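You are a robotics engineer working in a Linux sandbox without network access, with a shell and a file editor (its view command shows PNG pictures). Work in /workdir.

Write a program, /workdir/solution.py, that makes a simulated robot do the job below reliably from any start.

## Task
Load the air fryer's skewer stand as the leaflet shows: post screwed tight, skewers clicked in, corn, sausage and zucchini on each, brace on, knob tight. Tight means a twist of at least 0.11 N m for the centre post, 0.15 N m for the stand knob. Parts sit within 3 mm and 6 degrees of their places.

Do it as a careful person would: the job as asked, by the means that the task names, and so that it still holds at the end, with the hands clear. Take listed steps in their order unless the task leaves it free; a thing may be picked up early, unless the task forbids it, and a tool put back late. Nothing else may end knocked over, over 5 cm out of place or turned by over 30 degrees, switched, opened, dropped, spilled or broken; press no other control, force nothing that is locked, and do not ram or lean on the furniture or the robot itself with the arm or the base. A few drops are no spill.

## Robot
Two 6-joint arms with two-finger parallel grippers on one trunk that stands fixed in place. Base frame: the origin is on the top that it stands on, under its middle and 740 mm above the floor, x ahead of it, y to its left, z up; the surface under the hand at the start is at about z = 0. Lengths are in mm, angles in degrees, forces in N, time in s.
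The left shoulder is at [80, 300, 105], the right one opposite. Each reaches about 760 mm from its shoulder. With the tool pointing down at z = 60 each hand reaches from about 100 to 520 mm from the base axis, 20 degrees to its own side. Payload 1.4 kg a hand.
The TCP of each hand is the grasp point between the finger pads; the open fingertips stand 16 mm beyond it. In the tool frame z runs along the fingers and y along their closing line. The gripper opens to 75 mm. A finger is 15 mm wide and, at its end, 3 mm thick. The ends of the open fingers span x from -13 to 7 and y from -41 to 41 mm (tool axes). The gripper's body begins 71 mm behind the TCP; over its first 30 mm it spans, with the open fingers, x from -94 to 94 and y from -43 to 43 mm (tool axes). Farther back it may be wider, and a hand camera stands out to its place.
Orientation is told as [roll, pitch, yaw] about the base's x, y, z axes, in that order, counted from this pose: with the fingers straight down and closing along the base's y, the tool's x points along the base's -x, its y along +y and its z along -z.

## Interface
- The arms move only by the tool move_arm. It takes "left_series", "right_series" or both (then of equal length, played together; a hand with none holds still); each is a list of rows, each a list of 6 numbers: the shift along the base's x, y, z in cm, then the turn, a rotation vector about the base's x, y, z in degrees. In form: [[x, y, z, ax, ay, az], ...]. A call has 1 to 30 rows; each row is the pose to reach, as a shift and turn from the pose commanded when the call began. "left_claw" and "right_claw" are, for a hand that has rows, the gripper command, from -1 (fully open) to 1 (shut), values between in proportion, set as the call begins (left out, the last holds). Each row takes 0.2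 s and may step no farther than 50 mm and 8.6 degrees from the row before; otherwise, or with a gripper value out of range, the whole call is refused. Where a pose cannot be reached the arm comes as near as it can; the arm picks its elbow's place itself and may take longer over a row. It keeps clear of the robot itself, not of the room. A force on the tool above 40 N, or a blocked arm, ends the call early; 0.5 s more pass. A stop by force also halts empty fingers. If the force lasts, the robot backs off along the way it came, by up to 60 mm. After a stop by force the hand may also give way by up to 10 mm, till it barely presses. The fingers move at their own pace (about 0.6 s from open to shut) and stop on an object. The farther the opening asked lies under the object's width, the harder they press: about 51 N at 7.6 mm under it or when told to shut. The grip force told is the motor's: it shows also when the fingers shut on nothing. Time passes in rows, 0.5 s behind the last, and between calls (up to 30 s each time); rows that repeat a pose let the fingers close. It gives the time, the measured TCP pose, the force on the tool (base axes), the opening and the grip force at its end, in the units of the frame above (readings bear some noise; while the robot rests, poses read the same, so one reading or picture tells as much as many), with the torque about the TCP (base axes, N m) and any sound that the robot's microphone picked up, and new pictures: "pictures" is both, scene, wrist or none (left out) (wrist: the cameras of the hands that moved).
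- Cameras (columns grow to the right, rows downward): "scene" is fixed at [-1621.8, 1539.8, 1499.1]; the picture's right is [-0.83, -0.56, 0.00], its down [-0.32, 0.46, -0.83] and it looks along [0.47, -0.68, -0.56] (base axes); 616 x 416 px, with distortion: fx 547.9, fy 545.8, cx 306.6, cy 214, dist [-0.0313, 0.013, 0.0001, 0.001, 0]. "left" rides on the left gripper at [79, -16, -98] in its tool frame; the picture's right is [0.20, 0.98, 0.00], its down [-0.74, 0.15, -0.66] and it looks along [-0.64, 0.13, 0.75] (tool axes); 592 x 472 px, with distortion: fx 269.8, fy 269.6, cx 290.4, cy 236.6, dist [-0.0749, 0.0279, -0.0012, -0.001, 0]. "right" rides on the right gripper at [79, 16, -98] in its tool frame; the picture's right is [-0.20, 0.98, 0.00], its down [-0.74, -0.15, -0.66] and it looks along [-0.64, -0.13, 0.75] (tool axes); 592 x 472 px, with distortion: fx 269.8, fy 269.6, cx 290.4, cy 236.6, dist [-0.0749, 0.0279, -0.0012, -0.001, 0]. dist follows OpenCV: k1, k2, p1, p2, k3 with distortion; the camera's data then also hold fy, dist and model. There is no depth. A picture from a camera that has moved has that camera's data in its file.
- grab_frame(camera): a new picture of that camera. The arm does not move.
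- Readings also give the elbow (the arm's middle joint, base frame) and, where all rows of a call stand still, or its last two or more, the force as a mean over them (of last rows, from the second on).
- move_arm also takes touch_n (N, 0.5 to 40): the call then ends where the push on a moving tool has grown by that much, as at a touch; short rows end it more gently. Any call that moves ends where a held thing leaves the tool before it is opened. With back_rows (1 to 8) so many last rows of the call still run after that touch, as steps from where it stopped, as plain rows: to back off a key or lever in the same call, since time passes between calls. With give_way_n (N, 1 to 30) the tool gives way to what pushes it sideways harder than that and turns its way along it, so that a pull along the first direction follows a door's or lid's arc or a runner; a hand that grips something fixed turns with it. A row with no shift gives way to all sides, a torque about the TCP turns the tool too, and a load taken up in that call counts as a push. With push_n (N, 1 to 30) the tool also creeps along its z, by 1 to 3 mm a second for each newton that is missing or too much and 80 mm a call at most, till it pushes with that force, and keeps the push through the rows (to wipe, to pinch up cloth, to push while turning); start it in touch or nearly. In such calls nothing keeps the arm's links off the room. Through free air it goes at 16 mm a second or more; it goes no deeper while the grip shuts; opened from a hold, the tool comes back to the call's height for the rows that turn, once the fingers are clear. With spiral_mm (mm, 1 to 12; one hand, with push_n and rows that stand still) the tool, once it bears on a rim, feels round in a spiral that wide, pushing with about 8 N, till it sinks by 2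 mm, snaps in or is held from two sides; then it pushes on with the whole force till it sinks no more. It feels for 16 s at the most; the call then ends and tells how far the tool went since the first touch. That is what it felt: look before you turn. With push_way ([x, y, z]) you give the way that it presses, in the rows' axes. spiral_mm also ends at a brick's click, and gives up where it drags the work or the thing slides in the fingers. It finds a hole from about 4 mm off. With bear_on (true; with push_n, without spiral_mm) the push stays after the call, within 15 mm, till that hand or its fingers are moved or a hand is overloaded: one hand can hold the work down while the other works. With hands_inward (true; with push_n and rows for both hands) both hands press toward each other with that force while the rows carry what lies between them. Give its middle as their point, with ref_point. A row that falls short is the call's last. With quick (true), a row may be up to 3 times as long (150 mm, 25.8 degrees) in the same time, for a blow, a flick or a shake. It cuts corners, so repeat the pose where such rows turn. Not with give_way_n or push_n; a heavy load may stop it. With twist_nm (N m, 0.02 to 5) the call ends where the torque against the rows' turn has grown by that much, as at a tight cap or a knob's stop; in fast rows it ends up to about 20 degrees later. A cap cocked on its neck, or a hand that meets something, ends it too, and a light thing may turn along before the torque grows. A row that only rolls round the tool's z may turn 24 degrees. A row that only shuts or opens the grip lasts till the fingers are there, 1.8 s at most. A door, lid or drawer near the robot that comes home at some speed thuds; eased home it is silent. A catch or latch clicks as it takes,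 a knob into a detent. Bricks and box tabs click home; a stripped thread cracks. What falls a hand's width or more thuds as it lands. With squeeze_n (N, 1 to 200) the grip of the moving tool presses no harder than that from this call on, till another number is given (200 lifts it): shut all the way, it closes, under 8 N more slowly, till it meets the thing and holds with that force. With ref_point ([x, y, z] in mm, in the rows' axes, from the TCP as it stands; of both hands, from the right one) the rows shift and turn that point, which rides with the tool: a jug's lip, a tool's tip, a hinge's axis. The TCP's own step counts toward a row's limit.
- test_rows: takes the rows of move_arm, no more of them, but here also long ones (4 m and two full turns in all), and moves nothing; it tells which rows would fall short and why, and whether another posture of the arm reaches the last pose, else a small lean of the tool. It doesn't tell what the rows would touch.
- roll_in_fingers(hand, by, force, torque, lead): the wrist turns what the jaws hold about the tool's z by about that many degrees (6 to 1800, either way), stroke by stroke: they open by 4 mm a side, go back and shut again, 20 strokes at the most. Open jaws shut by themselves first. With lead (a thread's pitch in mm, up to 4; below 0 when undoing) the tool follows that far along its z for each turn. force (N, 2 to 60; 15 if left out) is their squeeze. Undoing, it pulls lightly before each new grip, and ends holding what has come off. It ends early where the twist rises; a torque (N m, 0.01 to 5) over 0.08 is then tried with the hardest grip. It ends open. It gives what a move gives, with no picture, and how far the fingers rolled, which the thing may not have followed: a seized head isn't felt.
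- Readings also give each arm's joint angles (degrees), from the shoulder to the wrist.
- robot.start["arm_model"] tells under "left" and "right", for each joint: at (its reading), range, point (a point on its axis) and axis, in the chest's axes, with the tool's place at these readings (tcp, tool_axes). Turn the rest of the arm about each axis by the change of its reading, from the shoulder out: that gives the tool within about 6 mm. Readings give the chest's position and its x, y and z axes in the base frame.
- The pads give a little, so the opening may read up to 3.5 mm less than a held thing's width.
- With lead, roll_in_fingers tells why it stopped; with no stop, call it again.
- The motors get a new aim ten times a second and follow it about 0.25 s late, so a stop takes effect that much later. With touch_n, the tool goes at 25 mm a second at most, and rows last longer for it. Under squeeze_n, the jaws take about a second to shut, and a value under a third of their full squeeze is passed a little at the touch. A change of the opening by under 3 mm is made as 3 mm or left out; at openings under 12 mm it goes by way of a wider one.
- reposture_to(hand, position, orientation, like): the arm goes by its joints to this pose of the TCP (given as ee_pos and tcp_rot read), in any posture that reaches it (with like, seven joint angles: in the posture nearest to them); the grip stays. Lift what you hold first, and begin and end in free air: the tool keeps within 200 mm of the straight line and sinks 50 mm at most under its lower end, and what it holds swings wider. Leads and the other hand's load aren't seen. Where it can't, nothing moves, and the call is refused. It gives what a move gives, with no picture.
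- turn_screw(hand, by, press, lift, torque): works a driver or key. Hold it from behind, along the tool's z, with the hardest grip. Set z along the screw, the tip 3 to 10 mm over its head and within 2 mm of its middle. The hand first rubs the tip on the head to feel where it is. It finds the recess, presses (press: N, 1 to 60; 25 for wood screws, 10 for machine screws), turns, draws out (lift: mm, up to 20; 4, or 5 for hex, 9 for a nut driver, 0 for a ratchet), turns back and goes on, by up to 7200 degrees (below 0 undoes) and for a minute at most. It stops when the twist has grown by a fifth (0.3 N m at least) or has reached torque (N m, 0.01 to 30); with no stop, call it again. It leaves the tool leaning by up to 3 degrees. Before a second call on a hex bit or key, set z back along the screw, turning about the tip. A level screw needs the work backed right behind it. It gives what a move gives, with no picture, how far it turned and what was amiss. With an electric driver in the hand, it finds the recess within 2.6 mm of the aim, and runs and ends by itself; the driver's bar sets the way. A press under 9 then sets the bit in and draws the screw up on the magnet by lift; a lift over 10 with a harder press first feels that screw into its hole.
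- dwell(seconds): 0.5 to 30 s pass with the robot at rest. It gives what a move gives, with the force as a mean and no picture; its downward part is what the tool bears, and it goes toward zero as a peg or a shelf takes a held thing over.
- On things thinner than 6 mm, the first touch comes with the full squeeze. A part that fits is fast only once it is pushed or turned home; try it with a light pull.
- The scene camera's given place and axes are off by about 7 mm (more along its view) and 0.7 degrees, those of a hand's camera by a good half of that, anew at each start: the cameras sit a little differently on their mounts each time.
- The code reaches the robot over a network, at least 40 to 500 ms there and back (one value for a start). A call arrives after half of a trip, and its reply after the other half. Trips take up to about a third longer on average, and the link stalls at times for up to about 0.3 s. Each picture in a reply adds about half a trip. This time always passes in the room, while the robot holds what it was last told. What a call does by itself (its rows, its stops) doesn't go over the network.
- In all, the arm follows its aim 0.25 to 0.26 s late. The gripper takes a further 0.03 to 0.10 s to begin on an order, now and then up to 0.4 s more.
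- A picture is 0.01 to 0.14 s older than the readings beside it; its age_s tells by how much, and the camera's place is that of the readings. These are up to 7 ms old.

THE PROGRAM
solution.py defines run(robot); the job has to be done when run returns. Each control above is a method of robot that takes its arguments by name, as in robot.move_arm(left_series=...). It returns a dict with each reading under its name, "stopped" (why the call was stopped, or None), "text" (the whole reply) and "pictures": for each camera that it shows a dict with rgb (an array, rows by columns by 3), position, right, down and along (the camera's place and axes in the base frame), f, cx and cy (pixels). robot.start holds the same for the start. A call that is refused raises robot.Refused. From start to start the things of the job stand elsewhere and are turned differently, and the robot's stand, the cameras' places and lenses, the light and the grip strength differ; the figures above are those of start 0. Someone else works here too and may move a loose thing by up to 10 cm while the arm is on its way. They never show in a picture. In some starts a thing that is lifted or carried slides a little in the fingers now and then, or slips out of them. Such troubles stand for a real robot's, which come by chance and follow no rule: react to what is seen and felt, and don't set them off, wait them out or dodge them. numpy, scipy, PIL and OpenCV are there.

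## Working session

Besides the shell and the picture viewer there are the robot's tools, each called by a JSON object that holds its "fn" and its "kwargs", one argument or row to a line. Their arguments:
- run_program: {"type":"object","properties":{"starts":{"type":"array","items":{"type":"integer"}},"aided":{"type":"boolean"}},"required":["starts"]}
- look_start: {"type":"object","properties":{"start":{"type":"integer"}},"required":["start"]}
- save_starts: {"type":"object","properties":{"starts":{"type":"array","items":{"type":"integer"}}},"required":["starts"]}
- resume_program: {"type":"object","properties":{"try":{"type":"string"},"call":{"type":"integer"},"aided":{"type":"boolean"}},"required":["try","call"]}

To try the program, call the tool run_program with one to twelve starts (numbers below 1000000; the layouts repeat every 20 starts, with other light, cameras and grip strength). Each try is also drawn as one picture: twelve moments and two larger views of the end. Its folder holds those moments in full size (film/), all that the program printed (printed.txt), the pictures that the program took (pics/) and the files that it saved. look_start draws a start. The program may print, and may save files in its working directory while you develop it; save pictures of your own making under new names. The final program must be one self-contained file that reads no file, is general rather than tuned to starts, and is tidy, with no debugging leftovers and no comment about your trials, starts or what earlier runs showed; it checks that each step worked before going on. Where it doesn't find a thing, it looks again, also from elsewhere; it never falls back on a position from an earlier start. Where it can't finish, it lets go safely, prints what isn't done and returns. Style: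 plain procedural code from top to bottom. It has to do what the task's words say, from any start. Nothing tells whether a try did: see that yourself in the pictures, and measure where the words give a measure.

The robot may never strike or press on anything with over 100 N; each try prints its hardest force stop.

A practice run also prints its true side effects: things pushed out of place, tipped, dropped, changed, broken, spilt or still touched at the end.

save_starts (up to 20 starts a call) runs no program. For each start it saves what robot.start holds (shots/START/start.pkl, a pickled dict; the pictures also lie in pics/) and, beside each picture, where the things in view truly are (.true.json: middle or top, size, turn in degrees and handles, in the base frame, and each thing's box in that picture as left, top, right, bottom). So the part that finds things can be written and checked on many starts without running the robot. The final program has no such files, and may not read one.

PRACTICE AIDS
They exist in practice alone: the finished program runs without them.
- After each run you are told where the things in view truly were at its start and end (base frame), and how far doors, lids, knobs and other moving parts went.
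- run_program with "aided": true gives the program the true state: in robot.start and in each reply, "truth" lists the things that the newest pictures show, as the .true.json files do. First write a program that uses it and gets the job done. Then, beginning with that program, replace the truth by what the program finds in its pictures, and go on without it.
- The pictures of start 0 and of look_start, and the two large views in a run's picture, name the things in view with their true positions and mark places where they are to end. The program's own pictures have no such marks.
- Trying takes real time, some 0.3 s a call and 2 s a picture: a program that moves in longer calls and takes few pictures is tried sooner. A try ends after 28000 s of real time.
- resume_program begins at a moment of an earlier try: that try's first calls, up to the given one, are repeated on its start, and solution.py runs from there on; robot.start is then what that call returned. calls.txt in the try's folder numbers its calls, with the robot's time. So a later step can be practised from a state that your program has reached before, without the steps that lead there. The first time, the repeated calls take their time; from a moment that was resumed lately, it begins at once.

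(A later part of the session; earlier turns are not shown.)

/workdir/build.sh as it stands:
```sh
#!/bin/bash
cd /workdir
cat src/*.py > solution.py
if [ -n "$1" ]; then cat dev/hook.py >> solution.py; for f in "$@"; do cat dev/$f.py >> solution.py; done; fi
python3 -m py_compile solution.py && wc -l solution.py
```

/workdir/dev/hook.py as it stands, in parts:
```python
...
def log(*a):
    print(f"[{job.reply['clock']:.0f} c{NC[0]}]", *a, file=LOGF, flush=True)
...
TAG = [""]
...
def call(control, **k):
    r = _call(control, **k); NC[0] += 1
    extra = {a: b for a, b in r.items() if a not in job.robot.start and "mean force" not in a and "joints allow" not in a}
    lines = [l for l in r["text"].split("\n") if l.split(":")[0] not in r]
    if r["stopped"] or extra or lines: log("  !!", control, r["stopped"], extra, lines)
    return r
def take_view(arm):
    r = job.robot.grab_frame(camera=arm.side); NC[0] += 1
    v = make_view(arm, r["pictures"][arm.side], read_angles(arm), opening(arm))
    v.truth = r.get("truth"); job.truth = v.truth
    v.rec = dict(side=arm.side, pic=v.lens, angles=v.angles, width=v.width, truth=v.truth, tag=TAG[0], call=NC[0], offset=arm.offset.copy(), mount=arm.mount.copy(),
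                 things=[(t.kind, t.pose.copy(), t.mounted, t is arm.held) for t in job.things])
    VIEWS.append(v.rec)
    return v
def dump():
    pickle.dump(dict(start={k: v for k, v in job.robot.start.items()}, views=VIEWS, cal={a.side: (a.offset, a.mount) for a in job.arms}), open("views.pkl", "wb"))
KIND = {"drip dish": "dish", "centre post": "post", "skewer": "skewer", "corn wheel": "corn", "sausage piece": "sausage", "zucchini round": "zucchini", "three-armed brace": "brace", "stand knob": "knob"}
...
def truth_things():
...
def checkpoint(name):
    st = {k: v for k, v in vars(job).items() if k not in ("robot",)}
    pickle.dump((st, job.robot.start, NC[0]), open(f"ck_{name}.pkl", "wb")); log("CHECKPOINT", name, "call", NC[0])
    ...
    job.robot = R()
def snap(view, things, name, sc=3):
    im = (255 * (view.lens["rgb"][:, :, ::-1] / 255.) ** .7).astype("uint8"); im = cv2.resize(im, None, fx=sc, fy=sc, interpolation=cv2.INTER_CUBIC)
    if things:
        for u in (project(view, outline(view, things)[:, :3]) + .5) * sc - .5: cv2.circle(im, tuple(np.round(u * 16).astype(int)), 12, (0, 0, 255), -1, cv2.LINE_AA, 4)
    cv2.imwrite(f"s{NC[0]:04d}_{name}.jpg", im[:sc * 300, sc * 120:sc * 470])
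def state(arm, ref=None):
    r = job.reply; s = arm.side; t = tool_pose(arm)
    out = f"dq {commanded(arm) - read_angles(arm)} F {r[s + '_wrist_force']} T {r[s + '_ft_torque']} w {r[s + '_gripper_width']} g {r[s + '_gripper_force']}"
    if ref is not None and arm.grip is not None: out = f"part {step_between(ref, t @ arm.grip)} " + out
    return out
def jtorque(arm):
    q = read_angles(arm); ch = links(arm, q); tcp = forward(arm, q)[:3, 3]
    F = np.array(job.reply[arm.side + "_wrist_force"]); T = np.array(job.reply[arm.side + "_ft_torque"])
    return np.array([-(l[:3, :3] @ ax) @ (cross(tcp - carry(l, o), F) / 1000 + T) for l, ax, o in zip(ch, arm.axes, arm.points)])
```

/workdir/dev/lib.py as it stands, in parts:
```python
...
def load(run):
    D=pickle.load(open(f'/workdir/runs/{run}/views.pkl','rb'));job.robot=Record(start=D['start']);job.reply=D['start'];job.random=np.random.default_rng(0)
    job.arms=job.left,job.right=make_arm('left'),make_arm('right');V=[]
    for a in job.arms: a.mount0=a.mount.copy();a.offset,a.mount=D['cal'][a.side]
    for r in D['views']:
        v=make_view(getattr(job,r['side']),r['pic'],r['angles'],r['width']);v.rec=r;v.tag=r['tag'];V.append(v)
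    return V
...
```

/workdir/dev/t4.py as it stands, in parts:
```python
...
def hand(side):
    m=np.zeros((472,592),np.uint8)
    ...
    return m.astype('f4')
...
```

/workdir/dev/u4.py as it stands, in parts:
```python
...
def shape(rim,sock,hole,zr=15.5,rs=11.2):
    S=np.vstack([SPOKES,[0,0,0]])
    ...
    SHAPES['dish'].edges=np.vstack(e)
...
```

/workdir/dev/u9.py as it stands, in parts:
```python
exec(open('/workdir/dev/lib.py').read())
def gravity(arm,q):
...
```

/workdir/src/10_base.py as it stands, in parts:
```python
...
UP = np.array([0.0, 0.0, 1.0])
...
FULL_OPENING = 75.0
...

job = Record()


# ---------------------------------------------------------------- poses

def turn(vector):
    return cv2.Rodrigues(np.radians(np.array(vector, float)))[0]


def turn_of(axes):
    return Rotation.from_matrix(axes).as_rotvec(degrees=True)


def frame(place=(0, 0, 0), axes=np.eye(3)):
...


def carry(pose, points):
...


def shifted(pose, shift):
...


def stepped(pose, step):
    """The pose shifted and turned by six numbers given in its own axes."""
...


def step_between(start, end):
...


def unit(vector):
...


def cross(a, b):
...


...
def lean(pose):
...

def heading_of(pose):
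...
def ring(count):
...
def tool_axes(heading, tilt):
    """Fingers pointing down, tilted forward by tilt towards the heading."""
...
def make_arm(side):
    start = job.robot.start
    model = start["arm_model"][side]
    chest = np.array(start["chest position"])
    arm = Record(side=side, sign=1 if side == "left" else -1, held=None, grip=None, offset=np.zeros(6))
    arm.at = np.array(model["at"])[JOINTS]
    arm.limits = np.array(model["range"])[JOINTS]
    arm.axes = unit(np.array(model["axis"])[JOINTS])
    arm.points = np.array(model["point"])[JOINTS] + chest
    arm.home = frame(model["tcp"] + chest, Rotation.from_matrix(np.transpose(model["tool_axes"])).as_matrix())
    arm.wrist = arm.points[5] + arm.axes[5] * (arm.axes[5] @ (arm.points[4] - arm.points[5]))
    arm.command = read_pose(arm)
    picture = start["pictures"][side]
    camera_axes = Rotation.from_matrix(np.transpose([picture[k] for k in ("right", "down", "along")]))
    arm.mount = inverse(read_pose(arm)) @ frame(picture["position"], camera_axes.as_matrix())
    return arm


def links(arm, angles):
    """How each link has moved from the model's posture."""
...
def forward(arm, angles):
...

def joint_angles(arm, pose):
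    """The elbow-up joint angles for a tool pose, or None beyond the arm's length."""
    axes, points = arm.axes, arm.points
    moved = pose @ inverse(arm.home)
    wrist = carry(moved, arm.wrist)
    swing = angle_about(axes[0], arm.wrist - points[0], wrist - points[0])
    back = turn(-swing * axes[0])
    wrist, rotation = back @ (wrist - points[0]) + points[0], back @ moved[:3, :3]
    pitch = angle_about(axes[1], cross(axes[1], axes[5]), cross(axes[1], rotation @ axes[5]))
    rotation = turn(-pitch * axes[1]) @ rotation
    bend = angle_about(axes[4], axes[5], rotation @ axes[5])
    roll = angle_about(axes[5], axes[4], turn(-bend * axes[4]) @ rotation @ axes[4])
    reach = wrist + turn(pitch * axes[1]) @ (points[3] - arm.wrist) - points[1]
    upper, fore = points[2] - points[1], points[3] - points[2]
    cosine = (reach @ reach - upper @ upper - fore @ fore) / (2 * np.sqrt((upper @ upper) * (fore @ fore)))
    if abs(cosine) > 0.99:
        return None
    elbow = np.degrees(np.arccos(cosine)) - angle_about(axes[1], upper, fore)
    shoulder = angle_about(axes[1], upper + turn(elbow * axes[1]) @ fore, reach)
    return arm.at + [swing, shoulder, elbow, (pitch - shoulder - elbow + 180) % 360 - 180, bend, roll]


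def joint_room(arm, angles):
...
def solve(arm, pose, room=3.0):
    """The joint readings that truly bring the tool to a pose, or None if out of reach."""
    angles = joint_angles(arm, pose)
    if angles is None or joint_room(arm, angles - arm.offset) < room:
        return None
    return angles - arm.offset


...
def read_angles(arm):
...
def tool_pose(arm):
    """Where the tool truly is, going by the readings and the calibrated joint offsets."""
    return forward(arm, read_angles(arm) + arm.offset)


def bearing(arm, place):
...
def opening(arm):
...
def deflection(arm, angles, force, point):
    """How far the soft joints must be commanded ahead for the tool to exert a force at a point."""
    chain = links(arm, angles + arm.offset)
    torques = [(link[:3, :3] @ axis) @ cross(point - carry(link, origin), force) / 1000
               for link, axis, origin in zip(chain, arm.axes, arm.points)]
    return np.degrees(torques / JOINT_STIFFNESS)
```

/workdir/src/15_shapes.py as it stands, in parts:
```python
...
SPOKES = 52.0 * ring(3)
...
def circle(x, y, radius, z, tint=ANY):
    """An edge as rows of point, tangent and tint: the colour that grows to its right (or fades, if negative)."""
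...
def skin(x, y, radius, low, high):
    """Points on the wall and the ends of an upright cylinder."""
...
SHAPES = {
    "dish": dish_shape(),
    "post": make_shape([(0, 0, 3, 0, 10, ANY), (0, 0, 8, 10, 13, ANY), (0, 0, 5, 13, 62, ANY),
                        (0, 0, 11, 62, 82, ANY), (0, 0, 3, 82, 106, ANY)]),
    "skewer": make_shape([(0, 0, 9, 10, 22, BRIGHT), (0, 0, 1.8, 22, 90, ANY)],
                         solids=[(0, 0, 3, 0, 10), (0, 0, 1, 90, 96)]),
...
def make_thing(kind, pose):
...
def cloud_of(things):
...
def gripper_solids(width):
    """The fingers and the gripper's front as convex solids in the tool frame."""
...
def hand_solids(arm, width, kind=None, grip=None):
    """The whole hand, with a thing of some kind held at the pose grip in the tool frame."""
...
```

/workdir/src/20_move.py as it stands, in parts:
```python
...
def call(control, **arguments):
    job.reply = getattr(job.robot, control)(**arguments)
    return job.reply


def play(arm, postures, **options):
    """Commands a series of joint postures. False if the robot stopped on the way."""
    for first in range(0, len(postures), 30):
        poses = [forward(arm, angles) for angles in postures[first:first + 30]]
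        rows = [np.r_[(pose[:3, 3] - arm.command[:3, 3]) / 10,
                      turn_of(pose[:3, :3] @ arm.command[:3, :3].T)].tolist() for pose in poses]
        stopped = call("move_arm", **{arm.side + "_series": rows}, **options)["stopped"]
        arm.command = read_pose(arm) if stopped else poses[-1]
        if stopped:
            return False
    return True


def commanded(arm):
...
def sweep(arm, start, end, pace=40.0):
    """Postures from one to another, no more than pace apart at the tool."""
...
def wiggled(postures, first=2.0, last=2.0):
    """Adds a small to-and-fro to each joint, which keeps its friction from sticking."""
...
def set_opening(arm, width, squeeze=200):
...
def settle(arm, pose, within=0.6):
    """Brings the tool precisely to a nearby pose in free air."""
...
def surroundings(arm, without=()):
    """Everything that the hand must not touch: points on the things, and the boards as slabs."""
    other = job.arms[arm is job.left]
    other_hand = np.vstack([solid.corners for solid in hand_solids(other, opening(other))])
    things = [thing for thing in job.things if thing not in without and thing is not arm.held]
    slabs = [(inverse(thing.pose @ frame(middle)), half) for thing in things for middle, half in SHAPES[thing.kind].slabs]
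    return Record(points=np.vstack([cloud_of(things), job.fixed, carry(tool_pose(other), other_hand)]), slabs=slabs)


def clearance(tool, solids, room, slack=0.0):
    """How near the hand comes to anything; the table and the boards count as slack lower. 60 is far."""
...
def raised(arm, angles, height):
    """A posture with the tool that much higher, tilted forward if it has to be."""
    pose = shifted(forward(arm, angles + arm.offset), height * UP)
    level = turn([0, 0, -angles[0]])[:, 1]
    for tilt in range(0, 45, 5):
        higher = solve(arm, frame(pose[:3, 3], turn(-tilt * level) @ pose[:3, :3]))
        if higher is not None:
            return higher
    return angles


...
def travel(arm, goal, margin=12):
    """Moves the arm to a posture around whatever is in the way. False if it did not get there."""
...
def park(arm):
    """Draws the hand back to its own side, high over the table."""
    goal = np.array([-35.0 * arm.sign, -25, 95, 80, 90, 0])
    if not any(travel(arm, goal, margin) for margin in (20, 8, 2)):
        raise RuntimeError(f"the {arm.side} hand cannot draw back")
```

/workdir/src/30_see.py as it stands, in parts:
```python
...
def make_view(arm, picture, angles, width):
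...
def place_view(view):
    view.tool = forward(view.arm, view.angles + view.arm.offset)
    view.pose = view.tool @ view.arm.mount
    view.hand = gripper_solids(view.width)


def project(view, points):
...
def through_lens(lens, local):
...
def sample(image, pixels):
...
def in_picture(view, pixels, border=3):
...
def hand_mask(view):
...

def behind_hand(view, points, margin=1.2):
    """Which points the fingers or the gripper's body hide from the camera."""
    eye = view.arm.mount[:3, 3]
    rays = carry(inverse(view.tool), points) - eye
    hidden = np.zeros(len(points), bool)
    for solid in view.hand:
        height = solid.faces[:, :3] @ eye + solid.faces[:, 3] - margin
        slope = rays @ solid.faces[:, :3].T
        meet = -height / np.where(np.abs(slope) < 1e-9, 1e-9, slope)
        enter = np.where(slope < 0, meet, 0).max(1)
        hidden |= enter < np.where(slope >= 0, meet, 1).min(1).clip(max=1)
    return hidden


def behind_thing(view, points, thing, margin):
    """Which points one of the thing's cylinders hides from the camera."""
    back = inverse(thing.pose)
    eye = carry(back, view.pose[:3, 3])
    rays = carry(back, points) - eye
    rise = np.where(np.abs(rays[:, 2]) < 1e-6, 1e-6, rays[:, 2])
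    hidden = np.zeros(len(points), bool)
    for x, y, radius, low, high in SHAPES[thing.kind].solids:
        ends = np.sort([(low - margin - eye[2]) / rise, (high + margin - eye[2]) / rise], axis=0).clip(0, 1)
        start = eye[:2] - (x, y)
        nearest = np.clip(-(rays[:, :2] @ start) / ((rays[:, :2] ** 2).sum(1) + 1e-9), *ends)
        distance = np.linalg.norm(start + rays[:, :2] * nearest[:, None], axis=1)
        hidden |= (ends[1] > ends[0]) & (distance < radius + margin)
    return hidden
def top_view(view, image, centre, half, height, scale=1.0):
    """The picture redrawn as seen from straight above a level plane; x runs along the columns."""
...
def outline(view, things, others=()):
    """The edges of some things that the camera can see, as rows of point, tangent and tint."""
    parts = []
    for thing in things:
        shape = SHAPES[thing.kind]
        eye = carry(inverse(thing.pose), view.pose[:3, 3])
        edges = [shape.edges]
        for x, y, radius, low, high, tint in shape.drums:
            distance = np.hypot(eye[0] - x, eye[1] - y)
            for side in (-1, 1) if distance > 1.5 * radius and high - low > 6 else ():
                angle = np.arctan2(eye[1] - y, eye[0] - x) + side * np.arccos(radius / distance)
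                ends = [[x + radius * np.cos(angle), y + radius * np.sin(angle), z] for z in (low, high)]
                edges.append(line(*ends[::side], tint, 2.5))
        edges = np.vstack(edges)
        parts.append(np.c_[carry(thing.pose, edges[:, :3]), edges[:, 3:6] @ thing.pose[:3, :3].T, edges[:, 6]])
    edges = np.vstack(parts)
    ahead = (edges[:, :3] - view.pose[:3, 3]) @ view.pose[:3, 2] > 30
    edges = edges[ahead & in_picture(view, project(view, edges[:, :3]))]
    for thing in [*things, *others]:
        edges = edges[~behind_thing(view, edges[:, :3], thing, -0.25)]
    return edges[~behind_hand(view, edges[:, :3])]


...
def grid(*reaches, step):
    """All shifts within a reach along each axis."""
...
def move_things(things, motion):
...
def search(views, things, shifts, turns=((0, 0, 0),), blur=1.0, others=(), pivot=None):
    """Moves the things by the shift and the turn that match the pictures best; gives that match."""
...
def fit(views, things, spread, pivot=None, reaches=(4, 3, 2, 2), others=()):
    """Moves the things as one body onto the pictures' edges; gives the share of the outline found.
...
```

```bash
cd /workdir; cp -r src /tmp/src_old; python3 - <<'E'
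import re
def sub(path, old, new, n=1):
    s=open(path).read(); assert s.count(old)>=1,(path,old); 
    if n==1: assert s.count(old)==1,(path,old,s.count(old))
    open(path,'w').write(s.replace(old,new))
p='src/10_base.py'
sub(p,'''job = Record()

''','''job = Record()


class Setback(Exception):
    """A step did not work out."""


def expect(condition, trouble):
    if not condition:
        raise Setback(trouble)

''')
sub(p,'''held=None, grip=None, offset=np.zeros(6))
''','''held=None, grip=None)
    arm.offset, arm.base, arm.sightings = np.zeros(6), frame(), []
''')
sub(p,'''def joint_angles(arm, pose):''','''def true_pose(arm, angles):
    """Where the tool truly is at some joint readings, going by the calibration."""
    return arm.base @ forward(arm, angles + arm.offset)


def joint_angles(arm, pose):''')
sub(p,'''    angles = joint_angles(arm, pose)
    if angles is None or''','''    angles = joint_angles(arm, inverse(arm.base) @ pose)
    if angles is None or''')
sub(p,'''    """Where the tool truly is, going by the readings and the calibrated joint offsets."""
    return forward(arm, read_angles(arm) + arm.offset)
''','''    return true_pose(arm, read_angles(arm))


def other_arm(arm):
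    return job.right if arm is job.left else job.left
''')
sub(p,'''    chain = links(arm, angles + arm.offset)
''','''    chain = [arm.base @ link for link in links(arm, angles + arm.offset)]
''')
s=open(p).read().rstrip()+'\n'; open(p,'w').write(s)
for p in ('src/20_move.py','src/30_see.py','src/40_calibrate.py'):
    s=open(p).read()
    s=s.replace('forward(arm, angles + arm.offset)','true_pose(arm, angles)').replace('forward(view.arm, view.angles + view.arm.offset)','true_pose(view.arm, view.angles)').replace('job.arms[arm is job.left]','other_arm(arm)')
    open(p,'w').write(s)
p='src/20_move.py'
sub(p,'''    job.reply = getattr(job.robot, control)(**arguments)
    return job.reply
''','''    try:
        job.reply = getattr(job.robot, control)(**arguments)
    except job.robot.Refused as refusal:
        raise Setback(f"{control} was refused: {refusal}") from refusal
    return job.reply
''')
sub(p,'''        stopped = call("move_arm", **{arm.side + "_series": rows}, **options)["stopped"]
''','''        reply = call("move_arm", **{arm.side + "_series": rows}, **options)
        stopped = reply["stopped"] or "out of reach" in reply["text"]
''')
sub(p,'''**options)




def straight''','''**options)


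def straight''')
sub(p,'''    other = other_arm(arm)
    other_hand = np.vstack([solid.corners for solid in hand_solids(other, opening(other))])
''','''    other = other_arm(arm)
    other_hand = np.vstack([(solid.corners + solid.corners[:, None]).reshape(-1, 3) / 2
                            for solid in hand_solids(other, opening(other))])
''')
sub(p,'''    if not any(travel(arm, goal, margin) for margin in (20, 8, 2)):
        raise RuntimeError(f"the {arm.side} hand cannot draw back")
''','''    expect(any(travel(arm, goal, margin) for margin in (20, 8, 2)), f"the {arm.side} hand cannot draw back")
''')
p='src/30_see.py'
sub(p,'''    view.hand = gripper_solids(view.width)
''','''    view.hand = gripper_solids(view.width)
    view.beyond = []
''')
sub(p,'''def behind_hand(view, points, margin=1.2):
    """Which points the fingers or the gripper's body hide from the camera."""
    eye = view.arm.mount[:3, 3]
    rays = carry(inverse(view.tool), points) - eye
    hidden = np.zeros(len(points), bool)
    for solid in view.hand:
        height = solid.faces[:, :3] @ eye + solid.faces[:, 3] - margin
        slope = rays @ solid.faces[:, :3].T
        meet = -height / np.where(np.abs(slope) < 1e-9, 1e-9, slope)
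        enter = np.where(slope < 0, meet, 0).max(1)
        hidden |= enter < np.where(slope >= 0, meet, 1).min(1).clip(max=1)
    return hidden


def behind_thing(view, points, thing, margin):
    """Which points one of the thing's cylinders hides from the camera."""
    back = inverse(thing.pose)
    eye = carry(back, view.pose[:3, 3])
    rays = carry(back, points) - eye
    rise = np.where(np.abs(rays[:, 2]) < 1e-6, 1e-6, rays[:, 2])
    hidden = np.zeros(len(points), bool)
    for x, y, radius, low, high in SHAPES[thing.kind].solids:
        ends = np.sort([(low - margin - eye[2]) / rise, (high + margin - eye[2]) / rise], axis=0).clip(0, 1)
        start = eye[:2] - (x, y)
        nearest = np.clip(-(rays[:, :2] @ start) / ((rays[:, :2] ** 2).sum(1) + 1e-9), *ends)
        distance = np.linalg.norm(start + rays[:, :2] * nearest[:, None], axis=1)
''','''def behind_hand(eye, points, tool, solids, margin=1.2):
    """Which points a hand hides from an eye, or from each of many."""
    eye = carry(inverse(tool), eye)[..., None, :]
    rays = carry(inverse(tool), points) - eye
    hidden = np.zeros(rays.shape[:-1], bool)
    for solid in solids:
        height = eye @ solid.faces[:, :3].T + solid.faces[:, 3] - margin
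        slope = rays @ solid.faces[:, :3].T
        meet = -height / np.where(np.abs(slope) < 1e-9, 1e-9, slope)
        hidden |= np.where(slope < 0, meet, 0).max(-1) < np.where(slope >= 0, meet, 1).min(-1).clip(max=1)
    return hidden


def behind_thing(eye, points, thing, margin=-0.25):
    """Which points one of the thing's cylinders hides from an eye, or from each of many."""
    eye = carry(inverse(thing.pose), eye)[..., None, :]
    rays = carry(inverse(thing.pose), points) - eye
    rise = np.where(np.abs(rays[..., 2]) < 1e-6, 1e-6, rays[..., 2])
    hidden = np.zeros(rise.shape, bool)
    for x, y, radius, low, high in SHAPES[thing.kind].solids:
        ends = np.sort([(low - margin - eye[..., 2]) / rise, (high + margin - eye[..., 2]) / rise], axis=0).clip(0, 1)
        start, level = eye[..., :2] - (x, y), rays[..., :2]
        nearest = np.clip(-(level * start).sum(-1) / ((level ** 2).sum(-1) + 1e-9), *ends)
        distance = np.linalg.norm(start + level * nearest[..., None], axis=-1)
''')
sub(p,'''        edges = edges[~behind_thing(view, edges[:, :3], thing, -0.25)]
    return edges[~behind_hand(view, edges[:, :3])]
''','''        edges = edges[~behind_thing(view.pose[:3, 3], edges[:, :3], thing)]
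    for tool, solids in [(view.tool, view.hand), *view.beyond]:
        edges = edges[~behind_hand(view.pose[:3, 3], edges[:, :3], tool, solids)]
    return edges
''')
E
cat > src/40_calibrate.py <<'E'


# ---------------------------------------------------------------- places to look from

def sample_outlooks(arm):
    """Notes many postures from which the camera looks down on the table, and the camera's poses."""
    postures = job.random.uniform([-50, -45, 35, 5, 40, -112], [50, 50, 130, 85, 140, 112], (7000, 6))
    postures[:, 0] += 20 * arm.sign
    cameras = np.array([true_pose(arm, angles) @ arm.mount for angles in postures])
    downward = (cameras[:, 2, 2] < -0.35) & (cameras[:, 2, 3] > 130)
    arm.postures, arm.cameras = postures[downward], cameras[downward]


def sharpness(arm, points, steepness=2):
    """How well each outlook shows each point: about its pixels per mm, or zero if hidden."""
    view = make_view(arm, job.robot.start["pictures"][arm.side], arm.at, FULL_OPENING)
    rays = points - arm.cameras[:, None, :3, 3]
    local = rays @ arm.cameras[:, :3, :3]
    pixels, distance = through_lens(view.lens, local), np.linalg.norm(rays, axis=2)
    seen = in_picture(view, pixels, 12) & (sample(hand_mask(view), pixels) < 0.5) & (local[..., 2] > 0.6 * distance)
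    return seen * view.lens["f"] / np.maximum(distance, 180) * np.abs(rays[..., 2] / distance) ** steepness


def go_to_best(arm, scores, margin=20):
    """Takes the arm to the best-scoring outlook that it can get to; gives its index."""
    for index in np.argsort(-scores)[:400]:
        if travel(arm, arm.postures[index], margin):
            return index
    raise Setback(f"the {arm.side} hand finds no place to look from")


def scan(arm, points, count):
    """Yields pictures that together show all the points well."""
    sharp, need = sharpness(arm, points).clip(max=1.0), np.ones(len(points))
    for _ in range(count):
        index = go_to_best(arm, sharp @ need)
        need *= 1 - 0.8 * sharp[index]
        sharp[np.linalg.norm(arm.cameras[:, :3, 3] - arm.cameras[index, :3, 3], axis=1) < 60] = 0
        yield take_view(arm)


# ---------------------------------------------------------------- finding the dish, calibrating the arms

def blueness(view):
    red, blue = view.colour[..., 0], view.colour[..., 2]
    return np.clip(((blue - red) / (blue + red + 20) - 0.05) / 0.15, -1, 1)


def spot_dish(view, centre, half):
    """The place of the blue disc within half of a centre, or None."""
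    top, seen, points = top_view(view, blueness(view), centre, half + 100, 15, 2.0)
    distance = np.hypot(*np.meshgrid(*[np.arange(-100, 101, 2.0)] * 2))
    pattern = ((distance > 66) & (distance < 90)) * 1.0 - ((distance > 90) & (distance < 100)) * 2.0
    scores = cv2.matchTemplate((top * seen).astype(np.float32), pattern.astype(np.float32), cv2.TM_CCORR)
    row, column = np.unravel_index(scores.argmax(), scores.shape)
    return points[row + 50, column + 50] * [1, 1, 0] if scores.max() > 0.3 * np.abs(pattern).sum() else None


def sight_dish(view, centre, half):
    """The dish's pose as one picture alone tells it, or None."""
    place = spot_dish(view, centre, half)
    if place is None:
        return None
    dish, loose = make_thing("dish", frame(place)), [20, 20, 20, 5, 5, 10]
    search([view], [dish], grid(6, 6, 18, step=3), grid(0, 0, 60, step=4), 2.0)
    share = fit([view], [dish], loose, reaches=(10, 8, 5, 3, 2, 2))
    return dish.pose if share > 0.6 else None


def calibrate_camera(arm, views):
    """Finds where the camera sits on the hand from the fingers, which all pictures show alike."""
    picture = dict(views[0].lens, rgb=np.mean([view.lens["rgb"] for view in views], axis=0))
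    view = make_view(arm, picture, views[0].angles, FULL_OPENING)
    view.hand = []
    fingers = make_thing("fingers", view.tool)
    search([view], [fingers], grid(8, 7, 13, step=1.0) @ view.pose[:3, :3].T)
    if fit([view], [fingers], [3, 3, 4, 0.25, 0.25, 0.25], view.pose) > 0.5:
        arm.mount = inverse(fingers.pose) @ view.pose


def calibrate_joints(arm):
    """Finds the joints' offsets and the base's tilt that make all sightings of the dish agree.

    A sighting is the joint readings with the dish's pose in the camera's frame. Gives the dish's
    pose and the number of sightings that fit.
    """
    foot = frame(arm.points[0])

    def misfit(unknown):
        arm.offset = np.r_[0, unknown[:5]]
        arm.base = stepped(foot, [0, 0, *unknown[5:8], 0]) @ inverse(foot)
        dish = frame([*unknown[8:10], 0], turn([0, 0, unknown[10]]))
        steps = np.array([step_between(dish, true_pose(arm, angles) @ arm.mount @ seen) for angles, seen in arm.sightings])
        steps[:, 5] = (steps[:, 5] + 60) % 120 - 60
        return np.r_[(steps / spreads).ravel(), unknown[:8] / [2, 2, 3, 3, 3, 2, 1, 1]]

    spreads = [[0.2 + np.linalg.norm(seen[:3, 3]) / 500] * 3 + [0.2] * 3 for _, seen in arm.sightings]
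    last = true_pose(arm, arm.sightings[-1][0]) @ arm.mount @ arm.sightings[-1][1]
    unknown = np.r_[arm.offset[1:], 0, 0, 0, last[:2, 3], heading_of(last)]
    for loss in ("soft_l1", "cauchy"):
        unknown = least_squares(misfit, unknown, loss=loss, f_scale=2.0).x
    misfits = np.abs(misfit(unknown)[:-8]).reshape(-1, 6).max(1)
    return frame([*unknown[8:10], 0], turn([0, 0, unknown[10]])), (misfits < 5).sum()


def calibrate(arm):
    """Looks at the dish from very different postures to learn how the arm's readings are off."""
    middle = np.array([300.0, 0, 0])
    sample_outlooks(arm)
    for view in scan(arm, middle + grid(120, 160, 0, step=40), 6):
        dish = sight_dish(view, middle, 260)
        if dish is not None:
            break
    expect(dish is not None, "the dish is not to be seen")
    views, arm.sightings = [view], [(view.angles, inverse(view.pose) @ dish)]
    while len(views) < 16:
        sharp = sharpness(arm, dish[:3, 3] + np.vstack([ring(12) * 100, SPOKES]))
        novelty = np.min([np.linalg.norm((arm.postures - view.angles) / [30, 25, 25, 20, 35, 80], axis=1)
                          for view in views], axis=0)
        go_to_best(arm, novelty * sharp.mean(1) * (sharp > 0).mean(1) ** 4)
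        views.append(take_view(arm))
        seen = sight_dish(views[-1], dish[:3, 3], 150)
        if seen is not None:
            dish = frame(seen[:3, 3] * [1, 1, 0])
            arm.sightings.append((views[-1].angles, inverse(views[-1].pose) @ seen))
        if len(arm.sightings) >= 5:
            calibrate_camera(arm, views)
            dish, fitting = calibrate_joints(arm)
            if fitting >= 5:
                sample_outlooks(arm)
                return dish
    raise Setback(f"the {arm.side} arm could not be calibrated")


def refine_calibration(arm):
    """Adds sightings from close above the dish, where the hand will work."""
    middle = job.dish.pose[:3, 3]
    for swing, tilt, height in ((-75, 5, 60), (-35, 20, 90), (0, 10, 50), (35, 5, 90), (75, 20, 70)):
        for extra in (0, 10, 20, 30):
            axes = tool_axes(bearing(arm, middle) + swing, tilt + extra)
            goal = solve(arm, frame(middle + height * UP - axes[:, 2] * [70, 70, 0] + axes[:, 0] * [15, 15, 0], axes))
            if goal is not None and travel(arm, goal, 15):
                view = take_view(arm)
                seen = sight_dish(view, middle, 120)
                if seen is not None:
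                    arm.sightings.append((view.angles, inverse(view.pose) @ seen))
                break
    return calibrate_joints(arm)[0]


def align_arms(dishes):
    """Swings both arms' bases so that they see the dish in one place; gives that pose."""
    def motions(swings):
        feet = [frame(arm.points[0]) for arm in job.arms]
        return [stepped(foot, [0, 0, 0, 0, 0, swing]) @ inverse(foot) for foot, swing in zip(feet, swings)]

    def misfit(swings):
        step = step_between(*[motion @ dish for motion, dish in zip(motions(swings), dishes)])
        return np.r_[step[:2], 2 * ((step[5] + 60) % 120 - 60), swings / 4]

    result = least_squares(misfit, np.zeros(2))
    swings = result.x if np.abs(result.fun).max() < 4 else np.zeros(2)
    for arm, motion in zip(job.arms, motions(swings)):
        arm.base = motion @ arm.base
    return motions(swings)[1] @ dishes[1]
E
cat > src/60_handle.py <<'E'


# ---------------------------------------------------------------- choosing a grip

PAD = np.array([-1.0, 0.0, 8.0])
PARTS = {
    "post": Record(grip=71.0, width=22.0, spare=14, squeeze=200, seat=8.0, entry=10.0),
    "skewer": Record(grip=36.0, width=3.6, spare=18, squeeze=200, seat=8.0, entry=10.0),
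    "corn": Record(grip=11.0, width=43.0, spare=14, squeeze=6, seat=30.0, entry=74.0),
    "sausage": Record(grip=11.0, width=33.0, spare=14, squeeze=6, seat=48.0, entry=56.0),
    "zucchini": Record(grip=11.0, width=39.0, spare=14, squeeze=6, seat=66.0, entry=38.0),
    "brace": Record(grip=12.0, width=26.0, spare=12, squeeze=200, seat=90.0, entry=24.0),
    "knob": Record(grip=11.0, width=30.0, spare=14, squeeze=200, seat=102.0, entry=12.0),
}
HEADINGS = np.arange(0, 360, 10)
LOOK_HEIGHT = 45.0


def grip_pose(kind, heading, tilt):
    """The tool's pose in a thing's own frame."""
    axes = tool_axes(heading, tilt)
    return frame(PARTS[kind].grip * UP - axes @ PAD, axes)


def rate_line(arm, tool, rise, solids, around, slack=0.0):
    """How good a straight way up from a tool pose is: its clearance, cut down near the joints' limits."""
    rating = 15.0
    for height in np.linspace(rise, 0, 2 + int(rise / 20)):
        pose = shifted(tool, height * UP)
        angles = solve(arm, pose)
        if angles is None:
            return -np.inf
        rating = min(rating, clearance(pose, solids, around, slack), 2 * joint_room(arm, angles) - 3, angles[2] - 25)
        if rating < 0:
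            break
    return rating - 0.01 * abs(angles[5])


def rate_seat(arm, kind, seat, grip):
    """How well the hand can bring a thing to its seat, with the thing turned by each of the HEADINGS."""
    part = PARTS[kind]
    solids, around = hand_solids(arm, part.width + 10), surroundings(arm)
    return np.array([rate_line(arm, stepped(job.dish.pose @ seat, [0, 0, 0, 0, 0, heading]) @ inverse(grip),
                               part.entry + 20, solids, around) for heading in HEADINGS])


def plan_grip(arm, thing, seat):
    """The grip with which the arm can best both take a thing and seat it, and its rating."""
    part, best = PARTS[thing.kind], (-np.inf, None)
    solids, around = hand_solids(arm, part.width + part.spare), surroundings(arm, [thing])
    for tilt in (10, 20, 0, 30, 40):
        seating = rate_seat(arm, thing.kind, seat, inverse(grip_pose(thing.kind, 0, tilt)))
        if thing.kind == "brace":
            seating = np.tile(seating.reshape(3, -1).max(0), 3)
        elif thing.kind in ("post", "knob"):
            seating[:] = np.min([np.roll(seating, k) for k in range(9)], axis=0).max()
        else:
            seating[:] = seating.max()
        for heading, limit in zip(HEADINGS, seating):
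            tool = grip_pose(thing.kind, heading, tilt)
            if limit > max(best[0], 0):
                taking = rate_line(arm, thing.pose @ tool, LOOK_HEIGHT, solids, around, 10)
                rating = min(taking, limit) + 0.1 * (taking + limit) - 0.1 * abs(tilt - 10)
                if rating > best[0]:
                    best = rating, inverse(tool)
        if best[0] > 12:
            break
    return best


# ---------------------------------------------------------------- picking things up

def glide(arm, start, end, pace):
    """Moves the tool along a straight line with its joints kept loose. False if it was stopped."""
    postures = straight(arm, start, end, pace)
    expect(postures is not None, f"the {arm.side} arm cannot reach that far")
    return play(arm, wiggled(postures[:-1], 2.3, 2.3) + postures[-1:])


def holds(arm):
    return abs(opening(arm) - PARTS[arm.held.kind].width + 1) < 2.5 + 0.04 * PARTS[arm.held.kind].width


def pick_up(arm, thing, grip):
    part = PARTS[thing.kind]
    others = [other for other in job.things if other is not thing]
    set_opening(arm, part.width + part.spare)
    above = solve(arm, shifted(thing.pose @ inverse(grip), LOOK_HEIGHT * UP))
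    expect(travel(arm, above, 4), f"the hand cannot get to the {thing.kind}")
    view = take_view(arm)
    search([view], [thing], grid(8, 8, 0, step=1.0), others=others)
    share = fit([view], [thing], [3, 3, 0.7, 0.4, 0.4, 3], others=others)
    note("seen", view, [thing], share)
    expect(share > 0.35, f"the {thing.kind} is not where it was")
    goal = thing.pose @ inverse(grip)
    expect(glide(arm, tool_pose(arm), goal, 5), f"the hand bumped beside the {thing.kind}")
    settle(arm, goal, 1.5)
    set_opening(arm, 0, part.squeeze)
    call("dwell", seconds=0.5)
    arm.held, arm.grip = thing, inverse(tool_pose(arm)) @ thing.pose
    expect(holds(arm), f"the fingers missed the {thing.kind}")
    expect(glide(arm, goal, shifted(goal, 35 * UP), 3) and holds(arm), f"the {thing.kind} did not come up")


# ---------------------------------------------------------------- lining a held thing up with its seat

def stand():
    return [job.dish] + [thing for thing in job.things if thing.mounted]


def measure_stand(view):
    """Finds the stand in a picture; gives the share of its outline seen."""
    others = [thing for thing in job.things if thing not in stand()]
    level = frame([*job.dish.pose[:2, 3], 0], turn([0, 0, heading_of(job.dish.pose)]))
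    move_things(stand(), level @ inverse(job.dish.pose))
    search([view], stand(), grid(6, 6, 3, step=1.0), grid(0, 0, 3, step=1.5), 1.0, others)
    return fit([view], stand(), [3, 3, 2, 0.4, 0.4, 3], None, (3, 2, 2), others)


def take_side_view(arm):
    """A picture from the other hand, placed so that it shows the stand where this hand saw it."""
    view, before = take_view(other_arm(arm)), job.dish.pose
    view.beyond = [(tool_pose(arm), hand_solids(arm, opening(arm)))]
    share = measure_stand(view)
    note("side stand", view, stand(), share)
    motion = before @ inverse(job.dish.pose)
    move_things(stand(), motion)
    view.pose, view.tool = motion @ view.pose, motion @ view.tool
    expect(share > 0.4, "the other hand does not see the stand")
    return view


def post_watcher(arm, tool):
    """Sets the other hand where it sees the held thing across this hand's line of sight."""
    watcher, held = other_arm(arm), make_thing(arm.held.kind, tool @ arm.grip)
    points = cloud_of([held])
    points = np.vstack([carry(job.dish.pose, ring(12) * 90 + 16 * UP), points[::len(points) // 24]])
    eyes, middle = watcher.cameras[:, :3, 3], points[12:].mean(0)
    sharp = sharpness(watcher, points, 0) * ~behind_hand(eyes, points, tool, hand_solids(arm, opening(arm)))
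    for thing in stand():
        sharp *= ~behind_thing(eyes, points, thing)
    across = np.linalg.norm(np.cross(unit(middle - eyes), unit(middle - (tool @ arm.mount)[:3, 3])), axis=1)
    steep = np.clip(2 * unit(eyes - job.dish.pose[:3, 3])[:, 2], 0, 1)
    go_to_best(watcher, sharp[:, 12:].mean(1) * (sharp[:, :12] > 0).mean(1) * across * steep ** 2, 35)


def measure_hold(arm):
    """Finds the stand, and how the held thing sits between the fingers, in pictures from both hands."""
    thing, view = arm.held, take_view(arm)
    thing.pose = view.tool @ arm.grip
    share = measure_stand(view)
    note("own stand", view, stand(), share)
    expect(share > 0.4, "the stand is not where it was")
    views = [view, take_side_view(arm)]
    across = view.tool[:3, 1]
    along = unit(cross(across, thing.pose[:3, 2]))
    pivot = frame(carry(view.tool, PAD), np.transpose([along, across, cross(along, across)]))
    others = [other for other in job.things if other is not thing]
    search(views, [thing], grid(6, 2, 8, step=1.0) @ pivot[:3, :3].T, grid(0, 8, 0, step=2), 1.0, others, pivot)
    share = fit(views, [thing], [2, 1, 2, 0.7, 3, 3], pivot, (3, 2, 2), others)
    note("held", views, [thing], share)
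    expect(share > 0.3, f"the {thing.kind} is not seen in the fingers")
    arm.grip = inverse(view.tool) @ thing.pose


def holding_at(arm, seat, height, heading=0.0):
    """The tool's pose that has the held thing at some height over its seat."""
    return stepped(job.dish.pose @ seat, [0, 0, height, 0, 0, heading]) @ inverse(arm.grip)


def offset_from(arm, seat):
    return step_between(job.dish.pose @ seat, tool_pose(arm) @ arm.grip)


def line_up(arm, seat):
    """Brings the held thing just over its seat; gives the seat, turned as suits the hand."""
    kind, part = arm.held.kind, PARTS[arm.held.kind]
    ratings = rate_seat(arm, kind, seat, arm.grip)
    if kind == "brace":
        ratings[HEADINGS % 120 > 0] = -np.inf
    elif kind in ("post", "knob"):
        ratings = np.min([np.roll(ratings, k) for k in range(9)], axis=0)
    expect(ratings.max() > 0, f"there is no room to seat the {kind}")
    seat = stepped(seat, [0, 0, 0, 0, 0, HEADINGS[ratings.argmax()]])
    expect(travel(arm, solve(arm, holding_at(arm, seat, part.entry + 20)), 5), f"the {kind} did not get to the stand")
    post_watcher(arm, holding_at(arm, seat, part.entry + 8))
    for attempt in range(5):
        before = holding_at(arm, seat, part.entry + 6)
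        measure_hold(arm)
        after = holding_at(arm, seat, part.entry + 6)
        log("offset", offset_from(arm, seat), "change", step_between(before, after))
        settle(arm, after, 0.8)
        if attempt and np.linalg.norm(after[:3, 3] - before[:3, 3]) < 2:
            break
    return seat
E
cat > src/90_run.py <<'E'


# ---------------------------------------------------------------- the job

def prepare(robot):
    job.robot, job.reply, job.random = robot, robot.start, np.random.default_rng(0)
    job.arms = job.left, job.right = make_arm("left"), make_arm("right")
    job.things = [make_thing("unseen", frame())]
    job.fixed = np.vstack([skin(0, 0, 60, 0, 400)] + [skin(*arm.points[0][:2], 45, 0, 130) for arm in job.arms])[::7]
    for arm in job.arms:
        play(arm, sweep(arm, commanded(arm), commanded(arm) + [0, -30, 10, 0, 0, 0], 20))
    dishes = []
    for arm in job.arms:
        park(other_arm(arm))
        dishes.append(calibrate(arm))
    job.dish = make_thing("dish", align_arms(dishes))
    job.things.append(job.dish)
E
python3 - <<'E'
p='/workdir/dev/hook.py'
s=open(p).read()
s=s.replace('offset=arm.offset.copy(), mount','offset=arm.offset.copy(), base=arm.base.copy(), mount').replace('cal={a.side: (a.offset, a.mount) for a in job.arms}','cal={a.side: (a.offset, a.mount, a.base) for a in job.arms}')
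s=s.replace('''    extra = {a: b for a, b in r.items() if a not in job.robot.start and "mean force" not in a and "joints allow" not in a}''','''    extra = {a: b for a, b in r.items() if a not in job.robot.start and "mean force" not in a and "joints allow" not in a and "stops so far" not in a}''')
s=s[:s.index('def snap(')]+'''def snap(view, things, name, sc=3):
    im = (255 * (view.lens["rgb"][:, :, ::-1] / 255.) ** .7).astype("uint8"); im = cv2.resize(im, None, fx=sc, fy=sc, interpolation=cv2.INTER_CUBIC)
    U = (project(view, outline(view, things, [t for t in job.things if t not in things])[:, :3]) + .5) * sc - .5
    for u in U: cv2.circle(im, tuple(np.round(u * 16).astype(int)), 12, (0, 0, 255), -1, cv2.LINE_AA, 4)
    c = project(view, cloud_of(things).mean(0)) * sc; w = 900 if len(things) > 1 or things[0].kind in ("dish", "brace") else 600
    x, y = int(np.clip(c[0] - w / 2, 0, im.shape[1] - w)), int(np.clip(c[1] - w / 2, 0, im.shape[0] - w))
    cv2.imwrite(f"s{view.rec['call']:04d}_{name.replace(' ', '_')}.jpg", cv2.resize(im[y:y + w, x:x + w], (600, 600), interpolation=cv2.INTER_AREA))
def true_of(thing):
    T = [t for t in job.truth or [] if KIND.get(t["name"]) == thing.kind]
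    if not T or not hasattr(job, "C"): return ""
    c = carry(inverse(job.C), cloud_of([thing]).mean(0)); t = min(T, key=lambda t: np.linalg.norm(t["centre"] - c))
    return f"truth {t['centre']} z {t['foot_top_z'][0]} tilt {t['tilt']} yaw {t['yaw']}"
def note(name, views, things, *a):
    log(name, things[0].kind, *[round(float(x), 2) for x in a], things[0].pose[:3, 3], f"lean {lean(things[0].pose):.1f} h {heading_of(things[0].pose):.1f}", true_of(things[0]))
    for v in views if isinstance(views, list) else [views]: snap(v, things, name)
'''+s[s.index('def state('):]
open(p,'w').write(s)
p='/workdir/dev/lib.py'
s=open(p).read()
s=s.replace("a.offset,a.mount=D['cal'][a.side]","a.offset,a.mount,a.base=(tuple(D['cal'][a.side])+(frame(),))[:3]")
open(p,'w').write(s)
E
cat > dev/x.py <<'E'
_cj = calibrate_joints
def calibrate_joints(arm):
    p, m = _cj(arm); log("cal", arm.side, arm.offset, step_between(frame(arm.points[0]), arm.base @ frame(arm.points[0])), p[:2, 3], heading_of(p), m, len(arm.sightings)); return p, m
def setup(robot):
    TAG[0] = "cal"; prepare(robot)
    for arm in job.arms[::-1]:
        TAG[0] = "scan"
        for v in scan(arm, grid(175, 260, 0, step=25) + [290, arm.sign * 270, 15], 4): pass
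        park(arm)
    job.things = [job.dish] + truth_things()
    TAG[0] = "cal2"; dishes = {}
    for arm in job.arms[::-1]:
        dishes[arm.side] = refine_calibration(arm)
        if arm is job.right: park(arm)
    job.dish.pose = align_arms([dishes["left"], dishes["right"]])
    job.things = [job.dish] + truth_things(); TAG[0] = "work"
    log("dish", job.dish.pose[:3, 3], heading_of(job.dish.pose))
def seat_of(kind, k=None): return frame((SPOKES[k] if k is not None else 0) + PARTS[kind].seat * UP)
def leave(arm, seat, up):
    t = arm.held; set_opening(arm, PARTS[t.kind].width + 10); t.mounted = True; t.pose = job.dish.pose @ seat; arm.held = arm.grip = None
    here = tool_pose(arm); log("released", state(arm))
    for u in range(up, 0, -10):
        p = straight(arm, here, shifted(here, u * UP), 6)
        if p: play(arm, p); break
def fetch(arm, kind, seat):
    plans = [(plan_grip(arm, t, seat), t) for t in job.things if t.kind == kind and not t.mounted][:1]
    (r, grip), t = max(plans, key=lambda p: p[0][0]); log("plan", kind, r, "tilt", 180 - lean(grip))
    pick_up(arm, t, grip); log("picked", state(arm)); return t
E
cat > dev/e4.py <<'E'
def run(robot):
  try:
    t0 = time.time(); setup(robot); checkpoint("cal"); log("real", time.time() - t0)
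    arm = job.left
    for k in range(3):
        seat = seat_of("skewer", k); fetch(arm, "skewer", seat); checkpoint(f"picked{k}")
        seat = line_up(arm, seat); job.seat = seat; checkpoint(f"hover{k}"); log("settled", state(arm, job.dish.pose @ seat))
        ref = job.dish.pose @ seat; at = lambda z: holding_at(arm, seat, z)
        for z0, z1 in ((16, 8), (8, 2), (2, -4)):
            glide(arm, at(z0), at(z1), .7); log("down", z1, state(arm, ref))
        if offset_from(arm, seat)[2] > 8.5: measure_hold(arm); log("missed", offset_from(arm, seat)); break
        q = solve(arm, at(0))
        for F in (5, 10, 15, 20, 25, 30, 0):
            q1 = q + deflection(arm, q, -F * UP, ref[:3, 3])
            ok = play(arm, wiggled(list(np.linspace(commanded(arm), q1, 5)[1:]), 2.3, 2.0) + [q1] * 2); log("push", F, state(arm, ref))
            if not ok: break
        measure_hold(arm); log("in", offset_from(arm, seat))
        leave(arm, seat, 70); checkpoint(f"skewer{k}"); log("real", time.time() - t0)
  except Setback as e: log("SETBACK", e); print(e)
  finally:
    dump()
E
./build.sh x e4
```

```text
1266 solution.py
```

{"fn": "run_program", "kwargs": {
  "starts": [28],
  "aided": true
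}}

```text
start 28: the program ran to its end; ended at 309 s after 130 calls; force stops 0; side effects: sk pin1 is still touched; picture: runs/011_start28/film.png
truly, at the start (base frame, mm): drip dish middle [295.0, -15.0, 9.0], turned -79.0 degrees; corn wheel middle [258.0, -189.0, 19.0], turned -84.0 degrees; corn wheel middle [340.0, -410.0, 9.0], turned 11.0 degrees; corn wheel middle [316.0, -260.0, 19.0], turned 83.0 degrees; sausage piece middle [327.0, -188.0, 19.0], turned 53.0 degrees; sausage piece middle [388.0, -248.0, 19.0], turned 10.0 degrees; zucchini round middle [255.0, -261.0, 19.0], turned -70.0 degrees; zucchini round middle [327.0, -331.0, 19.0], turned 113.0 degrees; zucchini round middle [394.0, -189.0, 19.0], turned 172.0 degrees; three-armed brace middle [262.0, 296.0, 16.0], turned -6.0 degrees; centre post middle [370.0, 159.0, 66.0], turned -90.0 degrees; skewer middle [370.0, 291.0, 61.0], turned -90.0 degrees; skewer middle [370.0, 247.0, 61.0], turned -90.0 degrees; skewer middle [370.0, 203.0, 61.0], turned -90.0 degrees; vegetable board middle [325.0, -260.0, 5.0], turned -90.0 degrees; skewer board middle [320.0, 225.0, 12.0], turned -90.0 degrees
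truly, at the end (base frame, mm): drip dish middle [295.0, -15.0, 9.0], turned -79.0 degrees; corn wheel middle [258.0, -189.0, 19.0], turned -84.0 degrees; corn wheel middle [340.0, -410.0, 9.0], turned 11.0 degrees; corn wheel middle [316.0, -260.0, 19.0], turned 83.0 degrees; sausage piece middle [165.0, -347.0, 9.0], turned 139.0 degrees; sausage piece middle [327.0, -188.0, 19.0], turned 53.0 degrees; sausage piece middle [388.0, -248.0, 19.0], turned 10.0 degrees; zucchini round middle [255.0, -261.0, 19.0], turned -70.0 degrees; zucchini round middle [327.0, -331.0, 19.0], turned 113.0 degrees; zucchini round middle [394.0, -189.0, 19.0], turned 172.0 degrees; three-armed brace middle [262.0, 296.0, 16.0], turned -6.0 degrees; centre post middle [370.0, 159.0, 66.0], turned -90.0 degrees; skewer middle [347.0, -5.0, 56.0], turned 172.0 degrees; skewer middle [259.0, 29.0, 65.0], turned 162.0 degrees; skewer middle [370.0, 203.0, 61.0], turned -90.0 degrees; stand knob middle [285.0, 163.0, 19.0], turned 90.0 degrees
```

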